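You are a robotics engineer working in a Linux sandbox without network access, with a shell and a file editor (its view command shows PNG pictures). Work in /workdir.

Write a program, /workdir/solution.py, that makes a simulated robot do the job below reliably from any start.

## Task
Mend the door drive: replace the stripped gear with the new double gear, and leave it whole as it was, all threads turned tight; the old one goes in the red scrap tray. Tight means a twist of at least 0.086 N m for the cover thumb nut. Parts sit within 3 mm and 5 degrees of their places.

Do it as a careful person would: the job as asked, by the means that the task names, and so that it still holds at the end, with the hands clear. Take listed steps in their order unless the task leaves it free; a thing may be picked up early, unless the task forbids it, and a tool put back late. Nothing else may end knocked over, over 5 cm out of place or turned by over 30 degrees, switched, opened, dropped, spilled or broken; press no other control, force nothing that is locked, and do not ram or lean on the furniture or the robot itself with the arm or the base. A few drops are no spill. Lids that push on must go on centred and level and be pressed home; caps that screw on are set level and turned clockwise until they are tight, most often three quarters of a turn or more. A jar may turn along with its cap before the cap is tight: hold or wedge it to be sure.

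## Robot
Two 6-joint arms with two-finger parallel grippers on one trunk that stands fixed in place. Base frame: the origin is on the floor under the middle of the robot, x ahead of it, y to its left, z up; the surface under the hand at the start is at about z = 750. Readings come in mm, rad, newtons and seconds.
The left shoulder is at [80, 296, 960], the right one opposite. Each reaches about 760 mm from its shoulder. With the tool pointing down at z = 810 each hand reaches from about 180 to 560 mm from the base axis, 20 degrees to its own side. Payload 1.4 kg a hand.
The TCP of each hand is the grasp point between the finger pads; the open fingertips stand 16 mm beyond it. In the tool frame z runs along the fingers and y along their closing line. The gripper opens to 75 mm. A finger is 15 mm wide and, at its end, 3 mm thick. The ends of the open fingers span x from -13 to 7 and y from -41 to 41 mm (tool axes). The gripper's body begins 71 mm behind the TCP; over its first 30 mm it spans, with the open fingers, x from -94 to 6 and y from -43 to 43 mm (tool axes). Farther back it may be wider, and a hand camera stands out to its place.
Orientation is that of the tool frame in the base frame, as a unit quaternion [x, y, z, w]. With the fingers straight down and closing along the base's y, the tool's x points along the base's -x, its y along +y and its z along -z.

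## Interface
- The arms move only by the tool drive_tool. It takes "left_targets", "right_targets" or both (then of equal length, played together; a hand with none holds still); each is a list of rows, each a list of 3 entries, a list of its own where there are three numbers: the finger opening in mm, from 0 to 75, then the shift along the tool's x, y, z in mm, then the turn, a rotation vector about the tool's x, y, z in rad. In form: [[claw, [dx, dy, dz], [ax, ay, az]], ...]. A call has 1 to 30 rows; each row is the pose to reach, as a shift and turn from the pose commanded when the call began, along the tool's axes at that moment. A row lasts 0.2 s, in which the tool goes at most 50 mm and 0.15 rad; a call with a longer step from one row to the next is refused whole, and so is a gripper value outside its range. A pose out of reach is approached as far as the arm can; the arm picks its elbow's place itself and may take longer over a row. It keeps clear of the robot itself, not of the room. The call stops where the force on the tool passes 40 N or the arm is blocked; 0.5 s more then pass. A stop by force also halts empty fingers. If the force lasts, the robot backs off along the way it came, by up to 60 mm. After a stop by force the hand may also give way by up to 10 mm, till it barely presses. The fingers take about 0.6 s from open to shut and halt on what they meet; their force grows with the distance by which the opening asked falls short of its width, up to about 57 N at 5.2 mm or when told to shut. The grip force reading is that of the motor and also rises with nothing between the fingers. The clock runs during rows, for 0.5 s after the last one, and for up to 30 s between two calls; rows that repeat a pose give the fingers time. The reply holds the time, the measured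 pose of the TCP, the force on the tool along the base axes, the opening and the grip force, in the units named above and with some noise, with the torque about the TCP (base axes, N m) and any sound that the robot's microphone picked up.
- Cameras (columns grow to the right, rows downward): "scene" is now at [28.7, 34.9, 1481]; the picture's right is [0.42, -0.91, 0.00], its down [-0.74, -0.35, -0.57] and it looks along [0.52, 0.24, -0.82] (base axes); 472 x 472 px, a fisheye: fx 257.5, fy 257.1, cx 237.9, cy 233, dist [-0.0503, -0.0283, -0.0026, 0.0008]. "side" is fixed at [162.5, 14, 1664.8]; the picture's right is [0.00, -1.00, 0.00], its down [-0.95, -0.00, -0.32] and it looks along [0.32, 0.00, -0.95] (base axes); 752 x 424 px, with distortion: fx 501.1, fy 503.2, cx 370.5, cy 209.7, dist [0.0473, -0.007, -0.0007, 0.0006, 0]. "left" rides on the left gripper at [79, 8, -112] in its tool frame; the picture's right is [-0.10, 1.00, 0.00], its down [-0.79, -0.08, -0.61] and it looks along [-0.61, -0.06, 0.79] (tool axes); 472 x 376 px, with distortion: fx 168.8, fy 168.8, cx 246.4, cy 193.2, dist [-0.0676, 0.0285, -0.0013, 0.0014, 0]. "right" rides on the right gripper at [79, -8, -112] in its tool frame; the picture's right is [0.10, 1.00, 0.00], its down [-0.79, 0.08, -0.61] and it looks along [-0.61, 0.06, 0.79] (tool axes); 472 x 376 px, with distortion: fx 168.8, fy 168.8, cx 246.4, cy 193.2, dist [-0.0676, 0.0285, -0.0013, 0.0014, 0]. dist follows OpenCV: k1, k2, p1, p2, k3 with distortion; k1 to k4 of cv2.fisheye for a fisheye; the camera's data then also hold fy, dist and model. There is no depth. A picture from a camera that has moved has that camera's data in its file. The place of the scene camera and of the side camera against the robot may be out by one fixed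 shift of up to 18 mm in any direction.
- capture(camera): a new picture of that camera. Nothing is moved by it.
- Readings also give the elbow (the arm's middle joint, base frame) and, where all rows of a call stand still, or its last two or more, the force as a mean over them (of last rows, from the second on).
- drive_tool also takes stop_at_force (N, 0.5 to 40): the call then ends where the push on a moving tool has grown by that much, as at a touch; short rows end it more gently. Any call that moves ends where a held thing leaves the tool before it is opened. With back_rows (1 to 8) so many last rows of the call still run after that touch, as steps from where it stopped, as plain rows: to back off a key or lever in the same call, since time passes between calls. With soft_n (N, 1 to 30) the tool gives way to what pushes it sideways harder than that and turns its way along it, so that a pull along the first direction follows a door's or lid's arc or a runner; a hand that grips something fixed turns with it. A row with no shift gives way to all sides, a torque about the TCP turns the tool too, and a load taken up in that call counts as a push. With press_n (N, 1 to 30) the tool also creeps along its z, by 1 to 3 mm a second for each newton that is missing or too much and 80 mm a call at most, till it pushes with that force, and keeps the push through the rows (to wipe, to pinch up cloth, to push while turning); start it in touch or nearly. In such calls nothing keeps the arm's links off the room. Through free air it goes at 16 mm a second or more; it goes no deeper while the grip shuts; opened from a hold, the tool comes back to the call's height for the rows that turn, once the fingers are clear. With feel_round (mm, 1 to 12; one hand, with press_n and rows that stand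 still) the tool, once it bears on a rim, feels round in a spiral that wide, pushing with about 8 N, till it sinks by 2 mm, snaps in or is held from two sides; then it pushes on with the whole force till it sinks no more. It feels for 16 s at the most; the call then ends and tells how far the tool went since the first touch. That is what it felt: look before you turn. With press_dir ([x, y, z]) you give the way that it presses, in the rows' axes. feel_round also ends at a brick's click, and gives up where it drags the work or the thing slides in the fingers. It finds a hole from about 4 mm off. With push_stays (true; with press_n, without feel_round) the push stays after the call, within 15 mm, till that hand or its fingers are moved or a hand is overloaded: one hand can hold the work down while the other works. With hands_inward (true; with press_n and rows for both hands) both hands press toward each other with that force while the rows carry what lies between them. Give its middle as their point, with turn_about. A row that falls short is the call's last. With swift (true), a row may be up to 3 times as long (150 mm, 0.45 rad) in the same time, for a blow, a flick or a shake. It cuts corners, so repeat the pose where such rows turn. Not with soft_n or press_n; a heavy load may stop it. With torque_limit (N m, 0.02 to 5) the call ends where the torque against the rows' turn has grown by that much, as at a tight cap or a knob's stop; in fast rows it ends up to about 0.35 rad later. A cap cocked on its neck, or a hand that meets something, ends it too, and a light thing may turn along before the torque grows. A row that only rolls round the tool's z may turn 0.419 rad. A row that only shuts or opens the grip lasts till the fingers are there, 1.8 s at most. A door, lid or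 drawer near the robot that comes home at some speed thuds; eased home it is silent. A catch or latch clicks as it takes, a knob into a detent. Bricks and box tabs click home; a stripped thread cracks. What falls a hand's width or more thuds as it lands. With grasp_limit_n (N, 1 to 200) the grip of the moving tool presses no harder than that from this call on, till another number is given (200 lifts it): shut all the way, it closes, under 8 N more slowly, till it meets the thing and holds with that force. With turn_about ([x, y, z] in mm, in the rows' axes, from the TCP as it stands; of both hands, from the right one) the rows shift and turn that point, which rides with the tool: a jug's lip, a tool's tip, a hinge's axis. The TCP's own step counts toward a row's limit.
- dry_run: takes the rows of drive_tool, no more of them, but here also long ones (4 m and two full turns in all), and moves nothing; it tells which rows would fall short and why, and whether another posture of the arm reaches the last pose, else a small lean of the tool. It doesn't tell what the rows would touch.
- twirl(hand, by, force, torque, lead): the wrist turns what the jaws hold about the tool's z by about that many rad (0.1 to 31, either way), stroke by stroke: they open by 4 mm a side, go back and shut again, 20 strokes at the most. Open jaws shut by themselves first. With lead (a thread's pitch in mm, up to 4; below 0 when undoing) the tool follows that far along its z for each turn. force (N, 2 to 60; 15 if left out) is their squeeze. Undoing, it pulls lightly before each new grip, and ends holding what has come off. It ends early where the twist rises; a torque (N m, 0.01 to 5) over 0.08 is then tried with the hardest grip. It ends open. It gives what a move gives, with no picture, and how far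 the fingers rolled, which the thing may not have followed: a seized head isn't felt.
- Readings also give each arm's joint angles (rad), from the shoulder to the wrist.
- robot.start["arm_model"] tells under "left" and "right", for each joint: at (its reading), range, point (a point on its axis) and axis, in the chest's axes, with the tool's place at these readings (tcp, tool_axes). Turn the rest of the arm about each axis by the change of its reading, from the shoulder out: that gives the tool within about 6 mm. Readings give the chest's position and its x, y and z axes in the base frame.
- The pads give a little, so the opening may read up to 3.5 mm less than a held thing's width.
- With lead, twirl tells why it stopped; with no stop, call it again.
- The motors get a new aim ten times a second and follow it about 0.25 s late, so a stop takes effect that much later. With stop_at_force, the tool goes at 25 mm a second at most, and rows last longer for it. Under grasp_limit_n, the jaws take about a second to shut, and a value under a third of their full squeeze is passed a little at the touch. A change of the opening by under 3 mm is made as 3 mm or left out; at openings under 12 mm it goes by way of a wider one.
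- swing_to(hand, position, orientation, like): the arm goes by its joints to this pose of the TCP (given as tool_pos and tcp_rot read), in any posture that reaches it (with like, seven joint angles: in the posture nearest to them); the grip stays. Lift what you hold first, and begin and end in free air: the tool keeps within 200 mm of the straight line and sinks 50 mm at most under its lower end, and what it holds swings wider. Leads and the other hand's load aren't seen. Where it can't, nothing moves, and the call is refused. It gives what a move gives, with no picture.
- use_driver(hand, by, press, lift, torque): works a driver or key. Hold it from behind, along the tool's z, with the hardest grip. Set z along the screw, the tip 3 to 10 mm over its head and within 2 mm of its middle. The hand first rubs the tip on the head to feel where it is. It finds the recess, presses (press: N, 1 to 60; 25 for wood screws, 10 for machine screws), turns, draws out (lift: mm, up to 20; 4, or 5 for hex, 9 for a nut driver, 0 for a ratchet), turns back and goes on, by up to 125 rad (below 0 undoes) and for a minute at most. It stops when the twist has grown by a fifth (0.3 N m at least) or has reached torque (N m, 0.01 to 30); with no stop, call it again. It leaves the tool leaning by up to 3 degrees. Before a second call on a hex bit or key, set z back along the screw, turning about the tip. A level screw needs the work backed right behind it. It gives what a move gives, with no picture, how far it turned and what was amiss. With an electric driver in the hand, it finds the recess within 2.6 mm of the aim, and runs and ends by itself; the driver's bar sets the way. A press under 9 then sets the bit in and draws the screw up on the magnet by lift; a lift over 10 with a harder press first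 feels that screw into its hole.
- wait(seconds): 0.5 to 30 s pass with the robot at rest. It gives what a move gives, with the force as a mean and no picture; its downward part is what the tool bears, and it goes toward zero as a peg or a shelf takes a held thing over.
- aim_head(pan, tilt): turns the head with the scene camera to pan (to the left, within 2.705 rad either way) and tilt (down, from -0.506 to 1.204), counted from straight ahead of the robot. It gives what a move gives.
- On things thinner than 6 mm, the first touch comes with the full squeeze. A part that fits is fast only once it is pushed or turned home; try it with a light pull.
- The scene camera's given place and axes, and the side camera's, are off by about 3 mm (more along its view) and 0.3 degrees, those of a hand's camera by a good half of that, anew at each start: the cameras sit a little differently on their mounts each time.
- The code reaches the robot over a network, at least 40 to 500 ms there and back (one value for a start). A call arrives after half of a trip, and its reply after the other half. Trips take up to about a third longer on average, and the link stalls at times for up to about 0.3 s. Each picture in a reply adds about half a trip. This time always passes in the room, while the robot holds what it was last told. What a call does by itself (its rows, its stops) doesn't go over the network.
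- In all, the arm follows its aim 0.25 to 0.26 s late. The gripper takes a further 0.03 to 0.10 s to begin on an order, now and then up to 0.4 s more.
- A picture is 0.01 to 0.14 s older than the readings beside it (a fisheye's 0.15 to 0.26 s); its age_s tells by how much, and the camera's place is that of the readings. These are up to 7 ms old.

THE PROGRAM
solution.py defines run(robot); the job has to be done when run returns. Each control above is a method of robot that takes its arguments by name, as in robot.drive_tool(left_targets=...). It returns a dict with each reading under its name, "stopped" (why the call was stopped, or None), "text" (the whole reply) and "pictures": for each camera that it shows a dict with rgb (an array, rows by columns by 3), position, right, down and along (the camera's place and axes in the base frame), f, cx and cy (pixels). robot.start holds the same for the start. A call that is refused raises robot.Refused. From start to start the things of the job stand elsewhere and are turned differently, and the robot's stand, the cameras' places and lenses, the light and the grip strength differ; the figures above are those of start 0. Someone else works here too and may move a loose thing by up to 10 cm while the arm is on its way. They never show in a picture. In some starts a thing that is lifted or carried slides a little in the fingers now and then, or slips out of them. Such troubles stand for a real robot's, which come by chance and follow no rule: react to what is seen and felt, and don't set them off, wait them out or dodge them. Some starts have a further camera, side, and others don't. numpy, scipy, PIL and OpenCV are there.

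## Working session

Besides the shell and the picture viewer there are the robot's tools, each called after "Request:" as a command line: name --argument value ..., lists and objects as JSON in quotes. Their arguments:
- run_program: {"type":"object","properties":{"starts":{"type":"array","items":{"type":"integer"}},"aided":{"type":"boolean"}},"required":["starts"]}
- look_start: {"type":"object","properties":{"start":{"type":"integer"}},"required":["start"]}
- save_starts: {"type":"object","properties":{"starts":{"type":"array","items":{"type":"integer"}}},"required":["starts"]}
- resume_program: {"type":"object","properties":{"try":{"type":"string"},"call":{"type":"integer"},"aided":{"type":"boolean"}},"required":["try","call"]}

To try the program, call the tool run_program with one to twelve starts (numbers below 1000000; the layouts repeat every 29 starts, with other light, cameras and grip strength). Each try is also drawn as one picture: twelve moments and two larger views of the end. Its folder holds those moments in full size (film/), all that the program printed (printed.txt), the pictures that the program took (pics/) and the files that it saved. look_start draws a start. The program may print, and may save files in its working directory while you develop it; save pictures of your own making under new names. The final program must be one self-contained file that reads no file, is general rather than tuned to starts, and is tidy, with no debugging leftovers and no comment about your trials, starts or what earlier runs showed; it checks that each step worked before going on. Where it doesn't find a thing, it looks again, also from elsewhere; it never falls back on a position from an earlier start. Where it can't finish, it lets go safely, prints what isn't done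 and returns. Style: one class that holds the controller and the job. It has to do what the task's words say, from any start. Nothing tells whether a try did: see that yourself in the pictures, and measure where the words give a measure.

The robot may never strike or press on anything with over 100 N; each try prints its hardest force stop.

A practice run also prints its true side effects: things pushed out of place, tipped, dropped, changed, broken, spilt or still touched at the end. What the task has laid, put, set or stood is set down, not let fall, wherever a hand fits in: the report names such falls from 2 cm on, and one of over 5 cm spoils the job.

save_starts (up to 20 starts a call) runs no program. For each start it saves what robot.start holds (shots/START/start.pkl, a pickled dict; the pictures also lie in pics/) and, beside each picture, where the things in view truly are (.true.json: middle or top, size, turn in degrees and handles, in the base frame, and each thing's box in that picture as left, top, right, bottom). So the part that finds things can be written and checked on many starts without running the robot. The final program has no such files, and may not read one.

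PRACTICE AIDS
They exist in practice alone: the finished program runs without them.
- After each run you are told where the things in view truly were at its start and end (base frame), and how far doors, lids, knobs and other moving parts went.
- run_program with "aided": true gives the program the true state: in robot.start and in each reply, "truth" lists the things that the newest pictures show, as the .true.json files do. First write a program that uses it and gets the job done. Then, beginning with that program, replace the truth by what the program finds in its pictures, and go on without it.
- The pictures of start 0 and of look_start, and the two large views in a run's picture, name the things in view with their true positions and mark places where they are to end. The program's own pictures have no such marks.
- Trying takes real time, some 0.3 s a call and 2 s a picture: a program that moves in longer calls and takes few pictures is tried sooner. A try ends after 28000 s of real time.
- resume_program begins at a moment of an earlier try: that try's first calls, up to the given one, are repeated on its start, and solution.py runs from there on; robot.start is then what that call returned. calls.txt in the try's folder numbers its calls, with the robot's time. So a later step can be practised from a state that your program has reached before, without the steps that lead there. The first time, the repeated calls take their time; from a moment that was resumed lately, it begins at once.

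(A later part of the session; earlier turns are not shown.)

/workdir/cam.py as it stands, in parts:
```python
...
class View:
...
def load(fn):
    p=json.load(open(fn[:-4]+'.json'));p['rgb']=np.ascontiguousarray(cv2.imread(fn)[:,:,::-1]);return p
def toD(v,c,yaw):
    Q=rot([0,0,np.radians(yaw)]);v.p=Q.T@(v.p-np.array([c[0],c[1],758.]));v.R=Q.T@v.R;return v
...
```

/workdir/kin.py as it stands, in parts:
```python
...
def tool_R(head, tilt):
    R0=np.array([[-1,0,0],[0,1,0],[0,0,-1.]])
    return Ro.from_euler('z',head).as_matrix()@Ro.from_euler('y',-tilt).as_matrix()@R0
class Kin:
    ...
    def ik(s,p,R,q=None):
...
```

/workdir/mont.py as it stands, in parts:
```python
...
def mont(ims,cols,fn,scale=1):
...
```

```bash
cd /workdir; cat > col.py <<'E'
from cam import *;from mont import *
import glob
np.set_printoptions(precision=2,suppress=True,linewidth=200)
ims=[]
for s in range(32):
    d=st(s);T={}
    for f in glob.glob(f'shots/{s}/pics/*.true.json'):
        for t in json.load(open(f))['things']: T[t['name']]=t
    t=T['door drive']
    out=[]
    for c in ['scene','left','right']:
        v=toD(View(d['pictures'][c]),t['centre'],t['yaw'])
        x=cv2.GaussianBlur(v.rgb.astype(np.float32),(0,0),1)+3
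        lg=np.log(x);gr=lg[...,1]-lg[...,0];gb=lg[...,1]-lg[...,2]
        m=(gr>0.25)&(gb>0.08)&(x[...,1]>90)
        b=(lg[...,2]-lg[...,0]>0.5)&(gb<-0.15)&(x[...,2]>70)
        out.append(f"{c} f{v.f[0]:.0f} {v.rgb.shape[1]} G{np.median(x[m],0).astype(int)} B{np.median(x[b],0).astype(int) if b.any() else 0}")
    p=d['pictures']['left'];Rt=Ro.from_quat(d['left_tcp_rot']).as_matrix()
    print(s,*out,Rt.T@(p['position']-d['left_tool_pos']),Rt.T@p['along'],p['cx'],p['cy'],p['dist'][:2])
    ims.append(d['pictures']['left']['rgb'])
mont(ims[:30],6,'v/a.png',0.62)
E
python3 col.py
```

```text
0 scene f258 472 G[ 86 132 112] B[ 55  91 129] left f169 472 G[106 162 139] B[ 69 111 159] right f169 472 G[117 180 156] B[ 66 109 151] [  78.85    7.95 -112.39] [-0.61 -0.06  0.79] 246.4 193.2 [-0.07  0.03]
1 scene f258 472 G[114 168 132] B[ 81 122 157] left f169 472 G[ 93 148 122] B[ 67 109 149] right f169 472 G[106 159 126] B[ 82 125 161] [  78.79    8.04 -112.56] [-0.61 -0.06  0.79] 246.4 193.2 [-0.07  0.03]
2 scene f258 472 G[ 89 133 104] B[ 61  92 120] left f169 472 G[102 155 125] B[ 74 116 156] right f169 472 G[115 176 143] B[ 74 110 148] [  79.41    7.81 -112.21] [-0.61 -0.06  0.79] 246.4 193.2 [-0.07  0.03]
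3 scene f258 472 G[114 165 130] B[100 147 189] left f169 472 G[105 158 126] B[ 79 119 152] right f169 472 G[114 170 135] B[ 92 139 179] [  78.27    8.17 -112.53] [-0.61 -0.06  0.79] 246.4 193.2 [-0.07  0.03]
4 scene f258 472 G[ 98 147 115] B[ 66 105 141] left f169 472 G[106 153 115] B[ 69  96 118] right f169 472 G[145 209 161] B[102 152 196] [  78.84    7.19 -112.51] [-0.61 -0.06  0.79] 246.4 193.2 [-0.07  0.03]
5 scene f258 472 G[ 90 135 106] B[ 78 124 163] left f169 472 G[112 168 133] B[ 95 151 196] right f169 472 G[119 177 142] B[ 92 144 184] [  79.13    7.71 -112.62] [-0.61 -0.06  0.79] 246.4 193.2 [-0.07  0.03]
6 scene f258 472 G[105 149 114] B[ 86 133 170] left f169 472 G[130 188 148] B[ 52  85 103] right f169 472 G[119 173 136] B[ 83 121 151] [  79.26    7.94 -112.24] [-0.61 -0.06  0.79] 246.4 193.2 [-0.07  0.03]
7 scene f258 472 G[109 160 129] B[ 74 116 156] left f169 472 G[127 186 152] B[ 84 128 168] right f169 472 G[113 164 127] B[ 79 112 141] [  79.04    7.29 -112.64] [-0.61 -0.06  0.79] 246.4 193.2 [-0.07  0.03]
8 scene f258 472 G[ 83 126 101] B[ 58  86 115] left f169 472 G[103 157 124] B[ 73 112 151] right f169 472 G[ 90 139 113] B[ 78 115 150] [  78.75    8.05 -112.65] [-0.61 -0.06  0.79] 246.4 193.2 [-0.07  0.03]
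9 scene f258 472 G[ 97 144 121] B[ 73 115 155] left f169 472 G[109 162 134] B[ 83 135 184] right f169 472 G[112 171 145] B[ 85 135 177] [  78.67    8.09 -112.69] [-0.61 -0.06  0.79] 246.4 193.2 [-0.07  0.03]
10 scene f258 472 G[ 85 124  94] B[ 67  99 129] left f169 472 G[ 88 141 114] B[ 70 113 155] right f169 472 G[ 87 131 100] B[ 71 105 137] [  78.46    7.66 -112.39] [-0.61 -0.06  0.79] 246.4 193.2 [-0.07  0.03]
11 scene f258 472 G[126 187 152] B[ 85 135 173] left f169 472 G[122 185 152] B[ 79 131 176] right f169 472 G[136 202 162] B[ 80 130 164] [  79.46    7.81 -112.66] [-0.61 -0.06  0.79] 246.4 193.2 [-0.07  0.03]
12 scene f258 472 G[108 154 121] B[ 79 115 148] left f169 472 G[116 162 132] B[ 81 121 163] right f169 472 G[135 198 165] B[ 78 125 168] [  79.15    8.02 -112.5 ] [-0.61 -0.06  0.79] 246.4 193.2 [-0.07  0.03]
13 scene f258 472 G[ 86 132 102] B[ 58  93 124] left f169 472 G[ 96 145 109] B[ 68 102 126] right f169 472 G[107 160 122] B[ 73 110 142] [  79.45    7.55 -112.19] [-0.61 -0.06  0.79] 246.4 193.2 [-0.07  0.03]
14 scene f258 472 G[110 172 142] B[ 75 125 171] left f169 472 G[116 179 149] B[ 76 121 158] right f169 472 G[123 192 160] B[ 81 127 171] [  79.29    7.42 -112.47] [-0.61 -0.06  0.79] 246.4 193.2 [-0.07  0.03]
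15 scene f258 472 G[ 98 142 114] B[ 76 114 154] left f169 472 G[109 167 137] B[ 73 120 167] right f169 472 G[119 177 147] B[ 83 126 170] [  79.28    7.68 -112.45] [-0.61 -0.06  0.79] 246.4 193.2 [-0.07  0.03]
16 scene f258 472 G[ 94 142 117] B[ 93 137 182] left f169 472 G[126 177 138] B[ 77 118 147] right f169 472 G[131 184 146] B[ 90 138 172] [  78.65    7.1  -112.48] [-0.61 -0.06  0.79] 246.4 193.2 [-0.07  0.03]
17 scene f258 472 G[131 187 143] B[ 87 133 165] left f169 472 G[117 169 128] B[ 83 125 160] right f169 472 G[127 176 134] B[ 94 141 179] [  78.75    7.85 -112.69] [-0.61 -0.06  0.79] 246.4 193.2 [-0.07  0.03]
18 scene f258 472 G[100 158 127] B[ 81 137 183] left f169 472 G[107 157 120] B[ 72 112 141] right f169 472 G[ 94 138 106] B[ 72 107 133] [  78.68    7.24 -112.51] [-0.61 -0.06  0.79] 246.4 193.2 [-0.07  0.03]
19 scene f258 472 G[100 155 129] B[ 86 135 179] left f169 472 G[117 178 150] B[ 81 133 181] right f169 472 G[116 182 153] B[ 96 149 195] [  78.9     8.2  -112.37] [-0.61 -0.06  0.79] 246.4 193.2 [-0.07  0.03]
20 scene f258 472 G[103 159 130] B[ 63  98 129] left f169 472 G[101 152 123] B[ 64 102 136] right f169 472 G[ 93 139 110] B[ 72 107 137] [  79.01    7.83 -112.73] [-0.61 -0.06  0.79] 246.4 193.2 [-0.07  0.03]
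21 scene f258 472 G[ 99 146 115] B[ 73 109 145] left f169 472 G[115 167 135] B[ 51  79 101] right f169 472 G[122 167 130] B[ 84 116 150] [  79.17    7.59 -112.59] [-0.61 -0.06  0.79] 246.4 193.2 [-0.07  0.03]
22 scene f258 472 G[102 146 114] B[ 95 138 174] left f169 472 G[134 194 145] B[106 168 211] right f169 472 G[125 185 142] B[105 153 185] [  78.91    7.86 -112.24] [-0.61 -0.06  0.79] 246.4 193.2 [-0.07  0.03]
23 scene f258 472 G[ 85 121  90] B[ 62  88 112] left f169 472 G[100 141 106] B[ 72 105 138] right f169 472 G[ 95 140 110] B[ 70 102 133] [  78.94    8.07 -112.59] [-0.61 -0.06  0.79] 246.4 193.2 [-0.07  0.03]
24 scene f258 472 G[ 75 118  98] B[ 52  83 117] left f169 472 G[110 167 140] B[45 75 98] right f169 472 G[ 99 162 141] B[ 61 107 150] [  79.02    7.42 -112.68] [-0.61 -0.06  0.79] 246.4 193.2 [-0.07  0.03]
25 scene f258 472 G[111 173 144] B[ 73 122 169] left f169 472 G[116 174 143] B[ 76 119 159] right f169 472 G[112 163 130] B[ 81 119 153] [  78.74    8.02 -112.23] [-0.61 -0.06  0.79] 246.4 193.2 [-0.07  0.03]
26 scene f258 472 G[110 163 133] B[ 93 138 181] left f169 472 G[108 158 125] B[ 96 139 175] right f169 472 G[110 160 131] B[ 77 115 145] [  78.97    7.44 -112.45] [-0.61 -0.06  0.79] 246.4 193.2 [-0.07  0.03]
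27 scene f258 472 G[ 76 114  92] B[ 49  77 107] left f169 472 G[ 92 139 113] B[ 59  91 124] right f169 472 G[ 86 129 103] B[ 58  87 118] [  79.05    8.05 -112.52] [-0.61 -0.06  0.79] 246.4 193.2 [-0.07  0.03]
28 scene f258 472 G[ 75 111  91] B[ 54  83 116] left f169 472 G[ 95 144 115] B[ 70 112 152] right f169 472 G[103 155 127] B[ 78 115 153] [  79.46    8.15 -112.53] [-0.61 -0.06  0.79] 246.4 193.2 [-0.07  0.03]
29 scene f258 472 G[ 99 156 130] B[ 68 112 153] left f169 472 G[104 157 125] B[ 73 114 155] right f169 472 G[120 181 150] B[ 80 119 159] [  78.98    7.77 -112.51] [-0.61 -0.06  0.79] 246.4 193.2 [-0.07  0.03]
30 scene f258 472 G[ 83 123  97] B[ 54  80 105] left f169 472 G[106 157 123] B[ 71 106 142] right f169 472 G[105 156 121] B[ 81 117 152] [  78.97    7.52 -112.71] [-0.61 -0.06  0.79] 246.4 193.2 [-0.07  0.03]
31 scene f258 472 G[102 151 122] B[ 74 113 153] left f169 472 G[ 99 147 115] B[ 75 112 149] right f169 472 G[111 161 128] B[ 86 127 166] [  79.19    8.21 -112.41] [-0.61 -0.06  0.79] 246.4 193.2 [-0.07  0.03]
```

View /workdir/v/a.png

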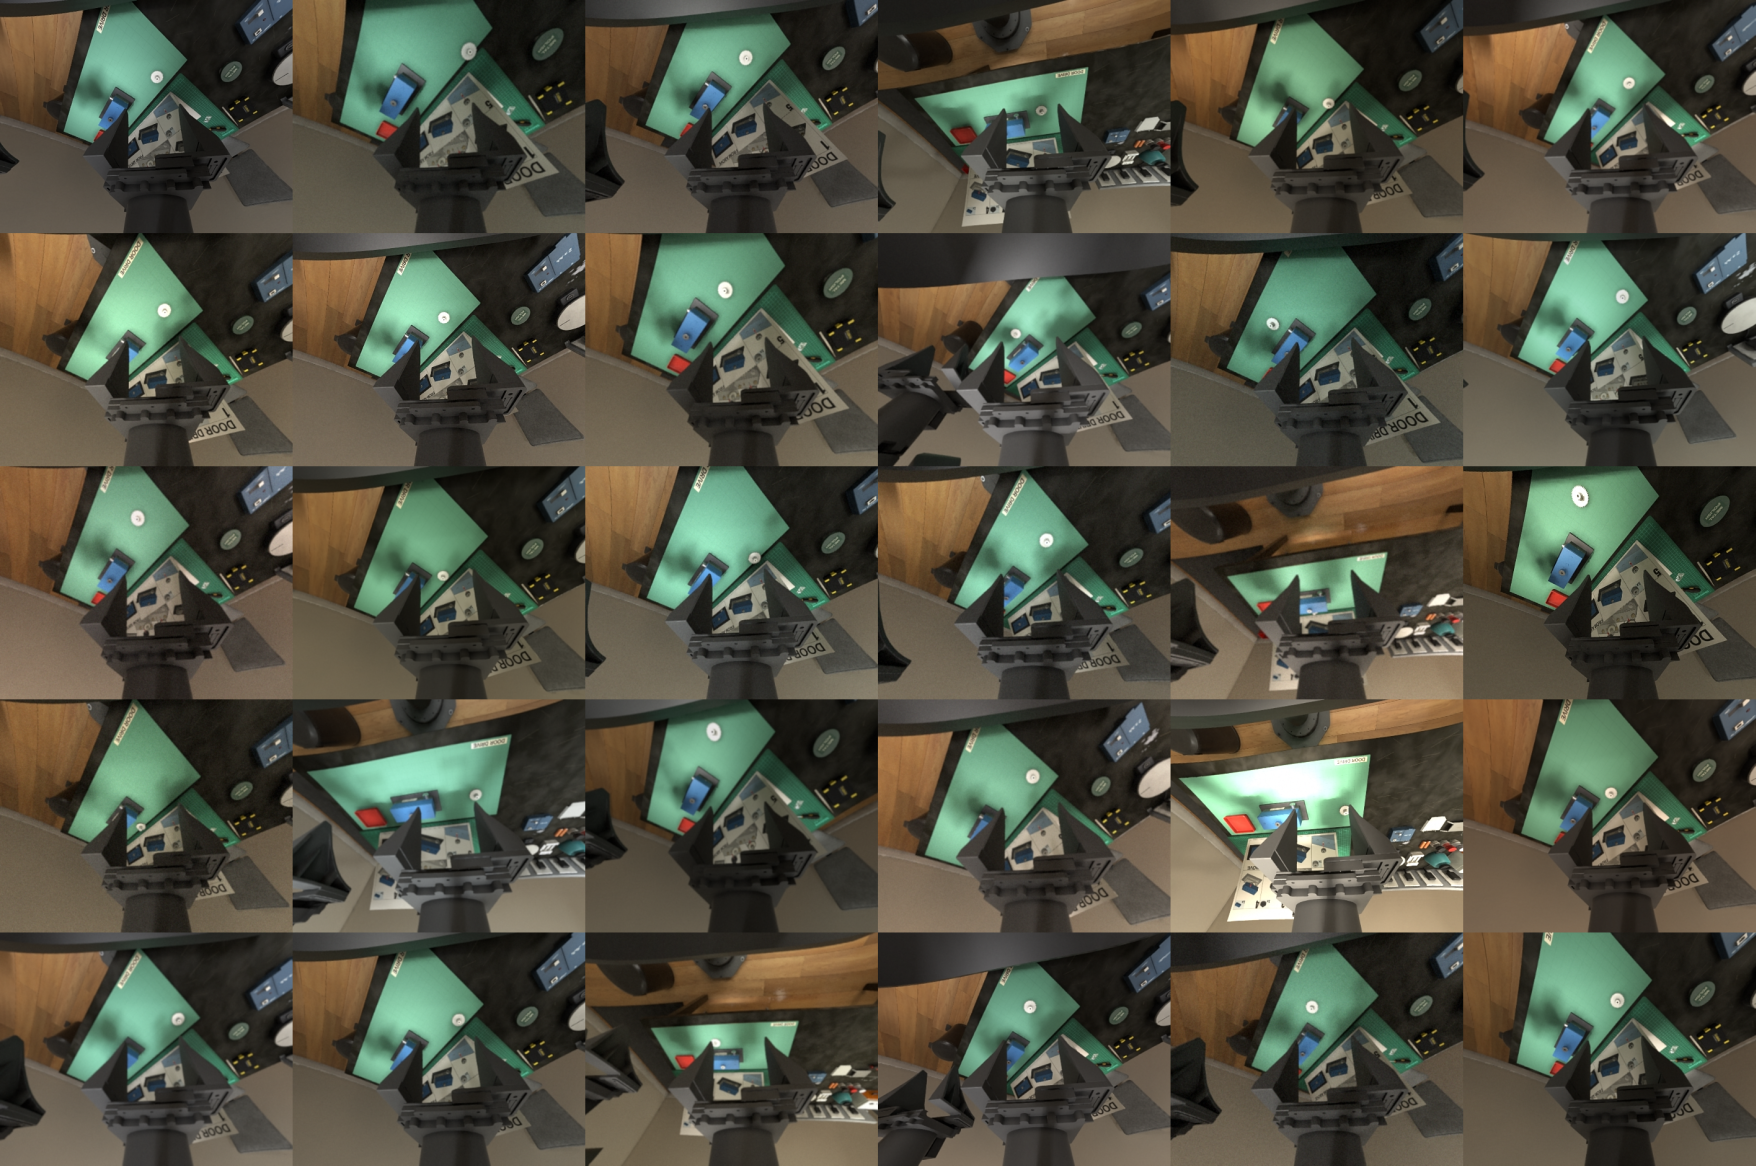

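```bash
cd /workdir; cat > feas.py <<'E'
from kin import *
st=pickle.load(open('shots/3/start.pkl','rb'))
K=Kin(st,'left');np.set_printoptions(precision=2,suppress=True,linewidth=200)
for c,yaw in [((515,90),-90),((465,40),-90),((415,-10),-90),((477,39),-45),((442,4),-45),((371,74),-45)]:
    print(c,yaw)
    for tilt in [10,15,20]:
        o=[]
        for z in [775,830,880,920]:
            q,e=K.ik(np.array([*c,z]),tool_R(np.radians(yaw),np.radians(tilt)));o.append(f'{z}:{q[2:]}{"" if e<.01 else "X"}')
        print('  ',tilt,*o)
    rad=np.degrees(np.arctan2(c[1]-300,c[0]-60))
    for tilt in [10,15,20]:
        o=[]
        for dh in [-90,-60,-30,0]:
            q,e=K.ik(np.array([*c,840]),tool_R(np.radians(rad+dh),np.radians(tilt)));o.append(f'{dh}:{q}{"" if e<.01 else "X"}')
        print('   nut',tilt,*o)
E
python3 feas.py
```

```text
(515, 90) -90
   10 775:[ 0.94  1.02  1.41 -1.11] 830:[ 0.81  1.19  1.41 -1.11] 880:[ 0.57  1.41  1.41 -1.11] 920:[ 1.46 15.71  1.42 -1.11]X
   15 775:[ 1.03  0.94  1.33 -1.13] 830:[ 0.92  1.11  1.33 -1.13] 880:[ 0.73  1.31  1.33 -1.13] 920:[ 0.35  1.57  1.33 -1.13]
   20 775:[ 1.11  0.87  1.25 -1.14] 830:[ 1.01  1.04  1.25 -1.14] 880:[ 0.85  1.22  1.25 -1.14] 920:[ 0.61  1.41  1.25 -1.14]
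   nut 10 -90:[ 0.46  1.05  0.79  1.3   1.4  -1.54] -60:[ 0.46  1.05  0.78  1.22  1.42 -1.02] -30:[ 0.45  1.06  0.77  1.16  1.49 -0.5 ] 0:[ 0.43  1.06  0.77  1.14  1.57 -0.  ]
   nut 15 -90:[ 0.43  1.05  0.78  1.31  1.31 -1.57] -60:[ 0.43  0.98  0.91  1.11  1.34 -1.03] -30:[ 0.43  0.94  0.99  0.98  1.44 -0.51] 0:[ 0.43  0.93  1.02  0.93  1.57 -0.  ]
   nut 20 -90:[ 0.4   1.06  0.77  1.33  1.22 -1.6 ] -60:[ 0.41  0.93  1.02  1.02  1.27 -1.05] -30:[ 0.42  0.85  1.16  0.82  1.39 -0.51] 0:[ 0.43  0.83  1.21  0.75  1.57 -0.  ]
(465, 40) -90
   10 775:[ 1.13  0.9   1.43 -0.97] 830:[ 1.03  1.07  1.43 -0.97] 880:[ 0.87  1.25  1.43 -0.97] 920:[ 0.65  1.44  1.43 -0.97]
   15 775:[ 1.23  0.81  1.35 -0.99] 830:[ 1.14  0.98  1.35 -0.99] 880:[ 1.    1.15  1.35 -0.99] 920:[ 0.82  1.32  1.35 -0.99]
   20 775:[ 1.32  0.73  1.27 -1.  ] 830:[ 1.23  0.89  1.27 -1.  ] 880:[ 1.1   1.06  1.27 -1.  ] 920:[ 0.95  1.22  1.27 -1.  ]
   nut 10 -90:[ 0.6   0.93  1.02  1.19  1.4  -1.54] -60:[ 0.6   0.93  1.01  1.11  1.42 -1.01] -30:[ 0.59  0.94  1.    1.05  1.49 -0.5 ] 0:[ 0.57  0.94  1.    1.03  1.57 -0.  ]
   nut 15 -90:[ 0.57  0.93  1.01  1.2   1.31 -1.57] -60:[ 0.57  0.88  1.11  1.02  1.34 -1.03] -30:[ 0.57  0.84  1.17  0.9   1.44 -0.51] 0:[ 0.57  0.83  1.19  0.85  1.57 -0.  ]
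   nut 20 -90:[ 0.54  0.93  1.    1.22  1.22 -1.6 ] -60:[ 0.54  0.83  1.2   0.94  1.27 -1.05] -30:[ 0.55  0.77  1.32  0.75  1.39 -0.51] 0:[ 0.57  0.75  1.36  0.69  1.57 -0.  ]
(415, -10) -90
   10 775:[ 1.21  0.84  1.44 -0.82] 830:[ 1.12  1.01  1.44 -0.82] 880:[ 0.98  1.18  1.44 -0.82] 920:[ 0.8   1.35  1.44 -0.82]
   15 775:[ 1.32  0.74  1.37 -0.84] 830:[ 1.24  0.9   1.37 -0.84] 880:[ 1.11  1.07  1.37 -0.84] 920:[ 0.95  1.23  1.37 -0.84]
   20 775:[ 1.42  0.63  1.3  -0.85] 830:[ 1.35  0.8   1.3  -0.85] 880:[ 1.23  0.96  1.3  -0.85] 920:[ 1.09  1.12  1.3  -0.85]
   nut 10 -90:[ 0.75  0.88  1.11  1.15  1.4  -1.54] -60:[ 0.74  0.88  1.1   1.07  1.42 -1.01] -30:[ 0.73  0.88  1.1   1.01  1.49 -0.5 ] 0:[ 0.72  0.89  1.1   0.99  1.57 -0.  ]
   nut 15 -90:[ 0.72  0.88  1.11  1.16  1.31 -1.57] -60:[ 0.72  0.83  1.19  0.99  1.34 -1.03] -30:[ 0.72  0.8   1.25  0.86  1.44 -0.51] 0:[ 0.72  0.79  1.27  0.82  1.57 -0.  ]
   nut 20 -90:[ 0.69  0.88  1.1   1.17  1.22 -1.61] -60:[ 0.69  0.79  1.27  0.91  1.27 -1.05] -30:[ 0.7   0.73  1.39  0.72  1.39 -0.51] 0:[ 0.72  0.71  1.43  0.66  1.57 -0.  ]
(477, 39) -45
   10 775:[ 1.02  0.88  1.53 -0.22] 830:[ 0.91  1.05  1.53 -0.22] 880:[ 0.72  1.25  1.53 -0.22] 920:[ 0.33  1.52  1.53 -0.22]
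   15 775:[ 1.21  0.71  1.51 -0.22] 830:[ 1.12  0.87  1.51 -0.22] 880:[ 0.98  1.04  1.51 -0.22] 920:[ 0.8   1.21  1.51 -0.22]
   20 775:[ 1.37  0.54  1.49 -0.22] 830:[ 1.29  0.7   1.49 -0.22] 880:[ 1.17  0.87  1.49 -0.22] 920:[ 1.03  1.02  1.49 -0.22]
   nut 10 -90:[ 0.59  0.99  0.9   1.25  1.4  -1.54] -60:[ 0.58  0.99  0.89  1.16  1.42 -1.02] -30:[ 0.57  1.    0.89  1.1   1.49 -0.5 ] 0:[ 0.56  1.    0.89  1.08  1.57 -0.  ]
   nut 15 -90:[ 0.56  0.99  0.9   1.25  1.31 -1.57] -60:[ 0.56  0.93  1.01  1.07  1.34 -1.03] -30:[ 0.56  0.89  1.08  0.94  1.44 -0.51] 0:[ 0.56  0.88  1.1   0.89  1.57 -0.  ]
   nut 20 -90:[ 0.53  1.    0.89  1.27  1.22 -1.6 ] -60:[ 0.53  0.88  1.11  0.98  1.27 -1.05] -30:[ 0.54  0.81  1.24  0.79  1.39 -0.51] 0:[ 0.56  0.79  1.28  0.72  1.57 -0.  ]
(442, 4) -45
   10 775:[ 1.11  0.84  1.55 -0.12] 830:[ 1.01  1.01  1.55 -0.12] 880:[ 0.84  1.19  1.55 -0.12] 920:[ 0.6   1.39  1.55 -0.12]
   15 775:[ 1.28  0.67  1.54 -0.12] 830:[ 1.2   0.83  1.54 -0.12] 880:[ 1.07  1.    1.54 -0.12] 920:[ 0.9   1.16  1.54 -0.12]
   20 775:[ 1.44  0.5   1.53 -0.12] 830:[ 1.36  0.67  1.53 -0.12] 880:[ 1.25  0.83  1.53 -0.12] 920:[ 1.11  0.98  1.53 -0.12]
   nut 10 -90:[ 0.69  0.94  1.    1.2   1.4  -1.54] -60:[ 0.68  0.94  0.99  1.12  1.42 -1.01] -30:[ 0.67  0.95  0.98  1.06  1.49 -0.5 ] 0:[ 0.66  0.95  0.98  1.04  1.57 -0.  ]
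   nut 15 -90:[ 0.66  0.94  0.99  1.21  1.31 -1.57] -60:[ 0.66  0.89  1.09  1.03  1.34 -1.03] -30:[ 0.66  0.85  1.16  0.9   1.44 -0.51] 0:[ 0.66  0.84  1.18  0.86  1.57 -0.  ]
   nut 20 -90:[ 0.63  0.94  0.98  1.23  1.22 -1.6 ] -60:[ 0.63  0.84  1.18  0.95  1.27 -1.05] -30:[ 0.64  0.77  1.3   0.76  1.39 -0.51] 0:[ 0.66  0.75  1.35  0.69  1.57 -0.  ]
(371, 74) -45
   10 775:[ 1.78  0.53  1.54 -0.15] 830:[ 1.71  0.71  1.54 -0.15] 880:[ 1.6   0.88  1.54 -0.15] 920:[ 1.49  1.03  1.54 -0.15]
   15 775:[ 1.89  0.39  1.53 -0.15] 830:[ 1.82  0.58  1.53 -0.15] 880:[ 1.72  0.76  1.53 -0.15] 920:[ 1.61  0.9   1.53 -0.15]
   20 775:[ 2.    0.25  1.52 -0.15] 830:[ 1.93  0.44  1.52 -0.15] 880:[ 1.83  0.63  1.52 -0.15] 920:[ 1.72  0.78  1.52 -0.15]
   nut 10 -90:[ 0.67  0.53  1.7   0.91  1.4  -1.53] -60:[ 0.66  0.53  1.69  0.82  1.42 -1.01] -30:[ 0.65  0.54  1.69  0.76  1.49 -0.5 ] 0:[ 0.63  0.54  1.69  0.74  1.57 -0.  ]
   nut 15 -90:[ 0.63  0.53  1.7   0.92  1.31 -1.57] -60:[ 0.63  0.5   1.75  0.76  1.34 -1.03] -30:[ 0.63  0.47  1.79  0.65  1.44 -0.51] 0:[ 0.63  0.47  1.81  0.61  1.57 -0.  ]
   nut 20 -90:[ 0.59  0.54  1.69  0.93  1.22 -1.61] -60:[ 0.59  0.46  1.81  0.7   1.26 -1.06] -30:[ 0.61  0.42  1.89  0.54  1.39 -0.52] 0:[ 0.63  0.4   1.92  0.48  1.57 -0.  ]
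```

```bash
cd /workdir; cat > solution.py <<'E'
import numpy as np, pickle, time, os, sys
from scipy.spatial.transform import Rotation as Ro
def tool_R(head, tilt):
    R0=np.array([[-1,0,0],[0,1,0],[0,0,-1.]])
    return Ro.from_euler('z',head).as_matrix()@Ro.from_euler('y',-tilt).as_matrix()@R0
LOG=[]
class A:
    def __init__(s,robot,h):
        s.r=robot;s.h=h;st=robot.start
        s.p=np.array(st[h+'_tool_pos']);s.R=Ro.from_quat(st[h+'_tcp_rot']).as_matrix();s.g=75
    def rows(s,p,R,step=25,astep=0.1,hold=0):
        d=s.R.T@(np.array(p)-s.p);w=Ro.from_matrix(s.R.T@R).as_rotvec()
        n=int(max(1,np.ceil(np.linalg.norm(d)/step),np.ceil(np.linalg.norm(w)/astep)))
        return [[s.g,(d*min(k,n)/n).tolist(),(w*min(k,n)/n).tolist()] for k in range(1,n+1+hold)]
    def go(s,p,R,step=25,**k):
        r=s.r.drive_tool(**{s.h+'_targets':s.rows(p,R,step=step,hold=0)},**k)
        s.p=np.array(p,float);s.R=R
        LOG.append(('go',s.h,s.p,s.R,r))
        return r
    def wait(s,t):
        LOG.append(('wait',s.h,s.p,s.R,s.r.wait(seconds=t)))
    def pic(s):
        LOG.append(('pic',s.h,s.p,s.R,s.r.capture(camera=s.h)))
def run(robot):
    st=robot.start
    print(os.getcwd(), os.path.exists('/workdir/kin.py'), sys.version)
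    T={t['name']:t for t in st['truth']}
    L=A(robot,'left');Rr=A(robot,'right')
    Rr.go([250,-330,985],tool_R(0,0))
    c=np.array(T['cover thumb nut']['centre']);yaw=np.radians(T['door drive']['yaw'])
    R=tool_R(yaw,0.26)
    L.go(c+[0,0,80],R);L.pic();L.wait(1);L.pic();L.wait(5);L.pic()
    p=c+[0,0,60]
    L.go(p,R);L.pic()
    for ax in range(3):
        e=np.eye(3)[ax]
        for d in [2,4,6,8,12,16,14,12,10,8,4,0,-4,-8,-12,-16,-12,-8,-4,0]:
            L.go(p+e*d,R)
            if d in(16,-16,0): L.pic()
    for g in [55,35,20,10,0]:
        L.g=g;L.go(p,R);L.wait(0.5);L.pic()
    pickle.dump((st,LOG),open('log.pkl','wb'))
E
```

```text
(no output)
```

Request:
run_program --starts '[3,0]' --aided true

```text
start 3: the program ran to its end; ended at 73 s after 96 calls; force stops 0; side effects: none; picture: runs/004_start3/film.png
truly, at the start (base frame, mm): double gear middle [433.0, 180.0, 770.0], turned -63.0 degrees; drive cover middle [465.0, 40.0, 808.0], turned -90.0 degrees; cover thumb nut middle [465.0, 40.0, 831.0], turned -90.0 degrees; red scrap tray top [497.0, -165.0, 762.0], turned -90.0 degrees; door drive middle [465.0, 40.0, 796.0], turned -90.0 degrees; drive board middle [435.0, 40.0, 754.0], turned -90.0 degrees; scrap tray middle [497.0, -165.0, 767.0], turned -90.0 degrees; drive leaflet middle [690.0, 20.0, 886.0], turned -90.0 degrees
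truly, at the end (base frame, mm): double gear middle [433.0, 180.0, 770.0], turned -63.0 degrees; drive cover middle [465.0, 40.0, 808.0], turned -90.0 degrees; cover thumb nut middle [465.0, 40.0, 831.0], turned -90.0 degrees; red scrap tray top [497.0, -165.0, 762.0], turned -90.0 degrees; door drive middle [465.0, 40.0, 796.0], turned -90.0 degrees; drive board middle [435.0, 40.0, 754.0], turned -90.0 degrees; drive leaflet middle [690.0, 20.0, 886.0], turned -90.0 degrees; scrap tray middle [497.0, -165.0, 767.0], turned -90.0 degrees; craft mat middle [800.0, 0.0, 751.0], turned -90.0 degrees; circuit board middle [765.0, -247.0, 755.0], turned -98.0 degrees; polish tin lid middle [700.0, 405.0, 766.0], turned -90.0 degrees; polish tin middle [700.0, 405.0, 759.0], turned -90.0 degrees
/workdir/runs/004_start3 True 3.13.15 (main, Aug  5 2026, 12:25:43) [GCC 15.3.0]

start 0: the program ran to its end; ended at 72 s after 96 calls; force stops 0; side effects: none; picture: runs/004_start0/film.png
truly, at the start (base frame, mm): double gear middle [339.0, 255.0, 770.0], turned -95.0 degrees; drive cover middle [442.0, 74.0, 808.0], turned -45.0 degrees; cover thumb nut middle [442.0, 74.0, 831.0], turned -45.0 degrees; red scrap tray top [610.0, -48.0, 762.0], turned -45.0 degrees; drive board middle [421.0, 53.0, 754.0], turned -45.0 degrees; door drive middle [442.0, 74.0, 796.0], turned -45.0 degrees; drive leaflet middle [615.0, 219.0, 886.0], turned -45.0 degrees; polish tin lid middle [350.0, 499.0, 766.0], turned -45.0 degrees; polish tin middle [350.0, 499.0, 759.0], turned -45.0 degrees; tester switch middle [221.0, 510.0, 777.0], slid to 0.0 (shut 0.0, open 12.0); lamp tester middle [222.0, 534.0, 764.0], turned -45.0 degrees; battery lid middle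 [200.0, 545.0, 773.0], turned to -0.0 degrees (shut 0.0, open 115.0); scrap tray middle [610.0, -48.0, 767.0], turned -45.0 degrees
truly, at the end (base frame, mm): double gear middle [339.0, 255.0, 770.0], turned -95.0 degrees; drive cover middle [442.0, 74.0, 808.0], turned -45.0 degrees; cover thumb nut middle [442.0, 74.0, 831.0], turned -45.0 degrees; red scrap tray top [610.0, -48.0, 762.0], turned -45.0 degrees; door drive middle [442.0, 74.0, 796.0], turned -45.0 degrees; drive board middle [421.0, 53.0, 754.0], turned -45.0 degrees; drive leaflet middle [615.0, 219.0, 886.0], turned -45.0 degrees; scrap tray middle [610.0, -48.0, 767.0], turned -45.0 degrees; craft mat middle [707.0, 283.0, 751.0], turned -45.0 degrees
truly, parts that move: tester switch slides from 0 (shut) to 12 (open) mm: 0 at the start, 0 to 0 on the way, 0 at the end; battery lid turns from 0 (shut) to 115 (open) degrees: -0 at the start, -0 to -0 on the way, -0 at the end
/workdir/runs/004_start0 True 3.13.15 (main, Aug  5 2026, 12:25:43) [GCC 15.3.0]
```

```bash
cd /workdir; ls runs
```

```text
003_start3
004_start0
004_start3
```

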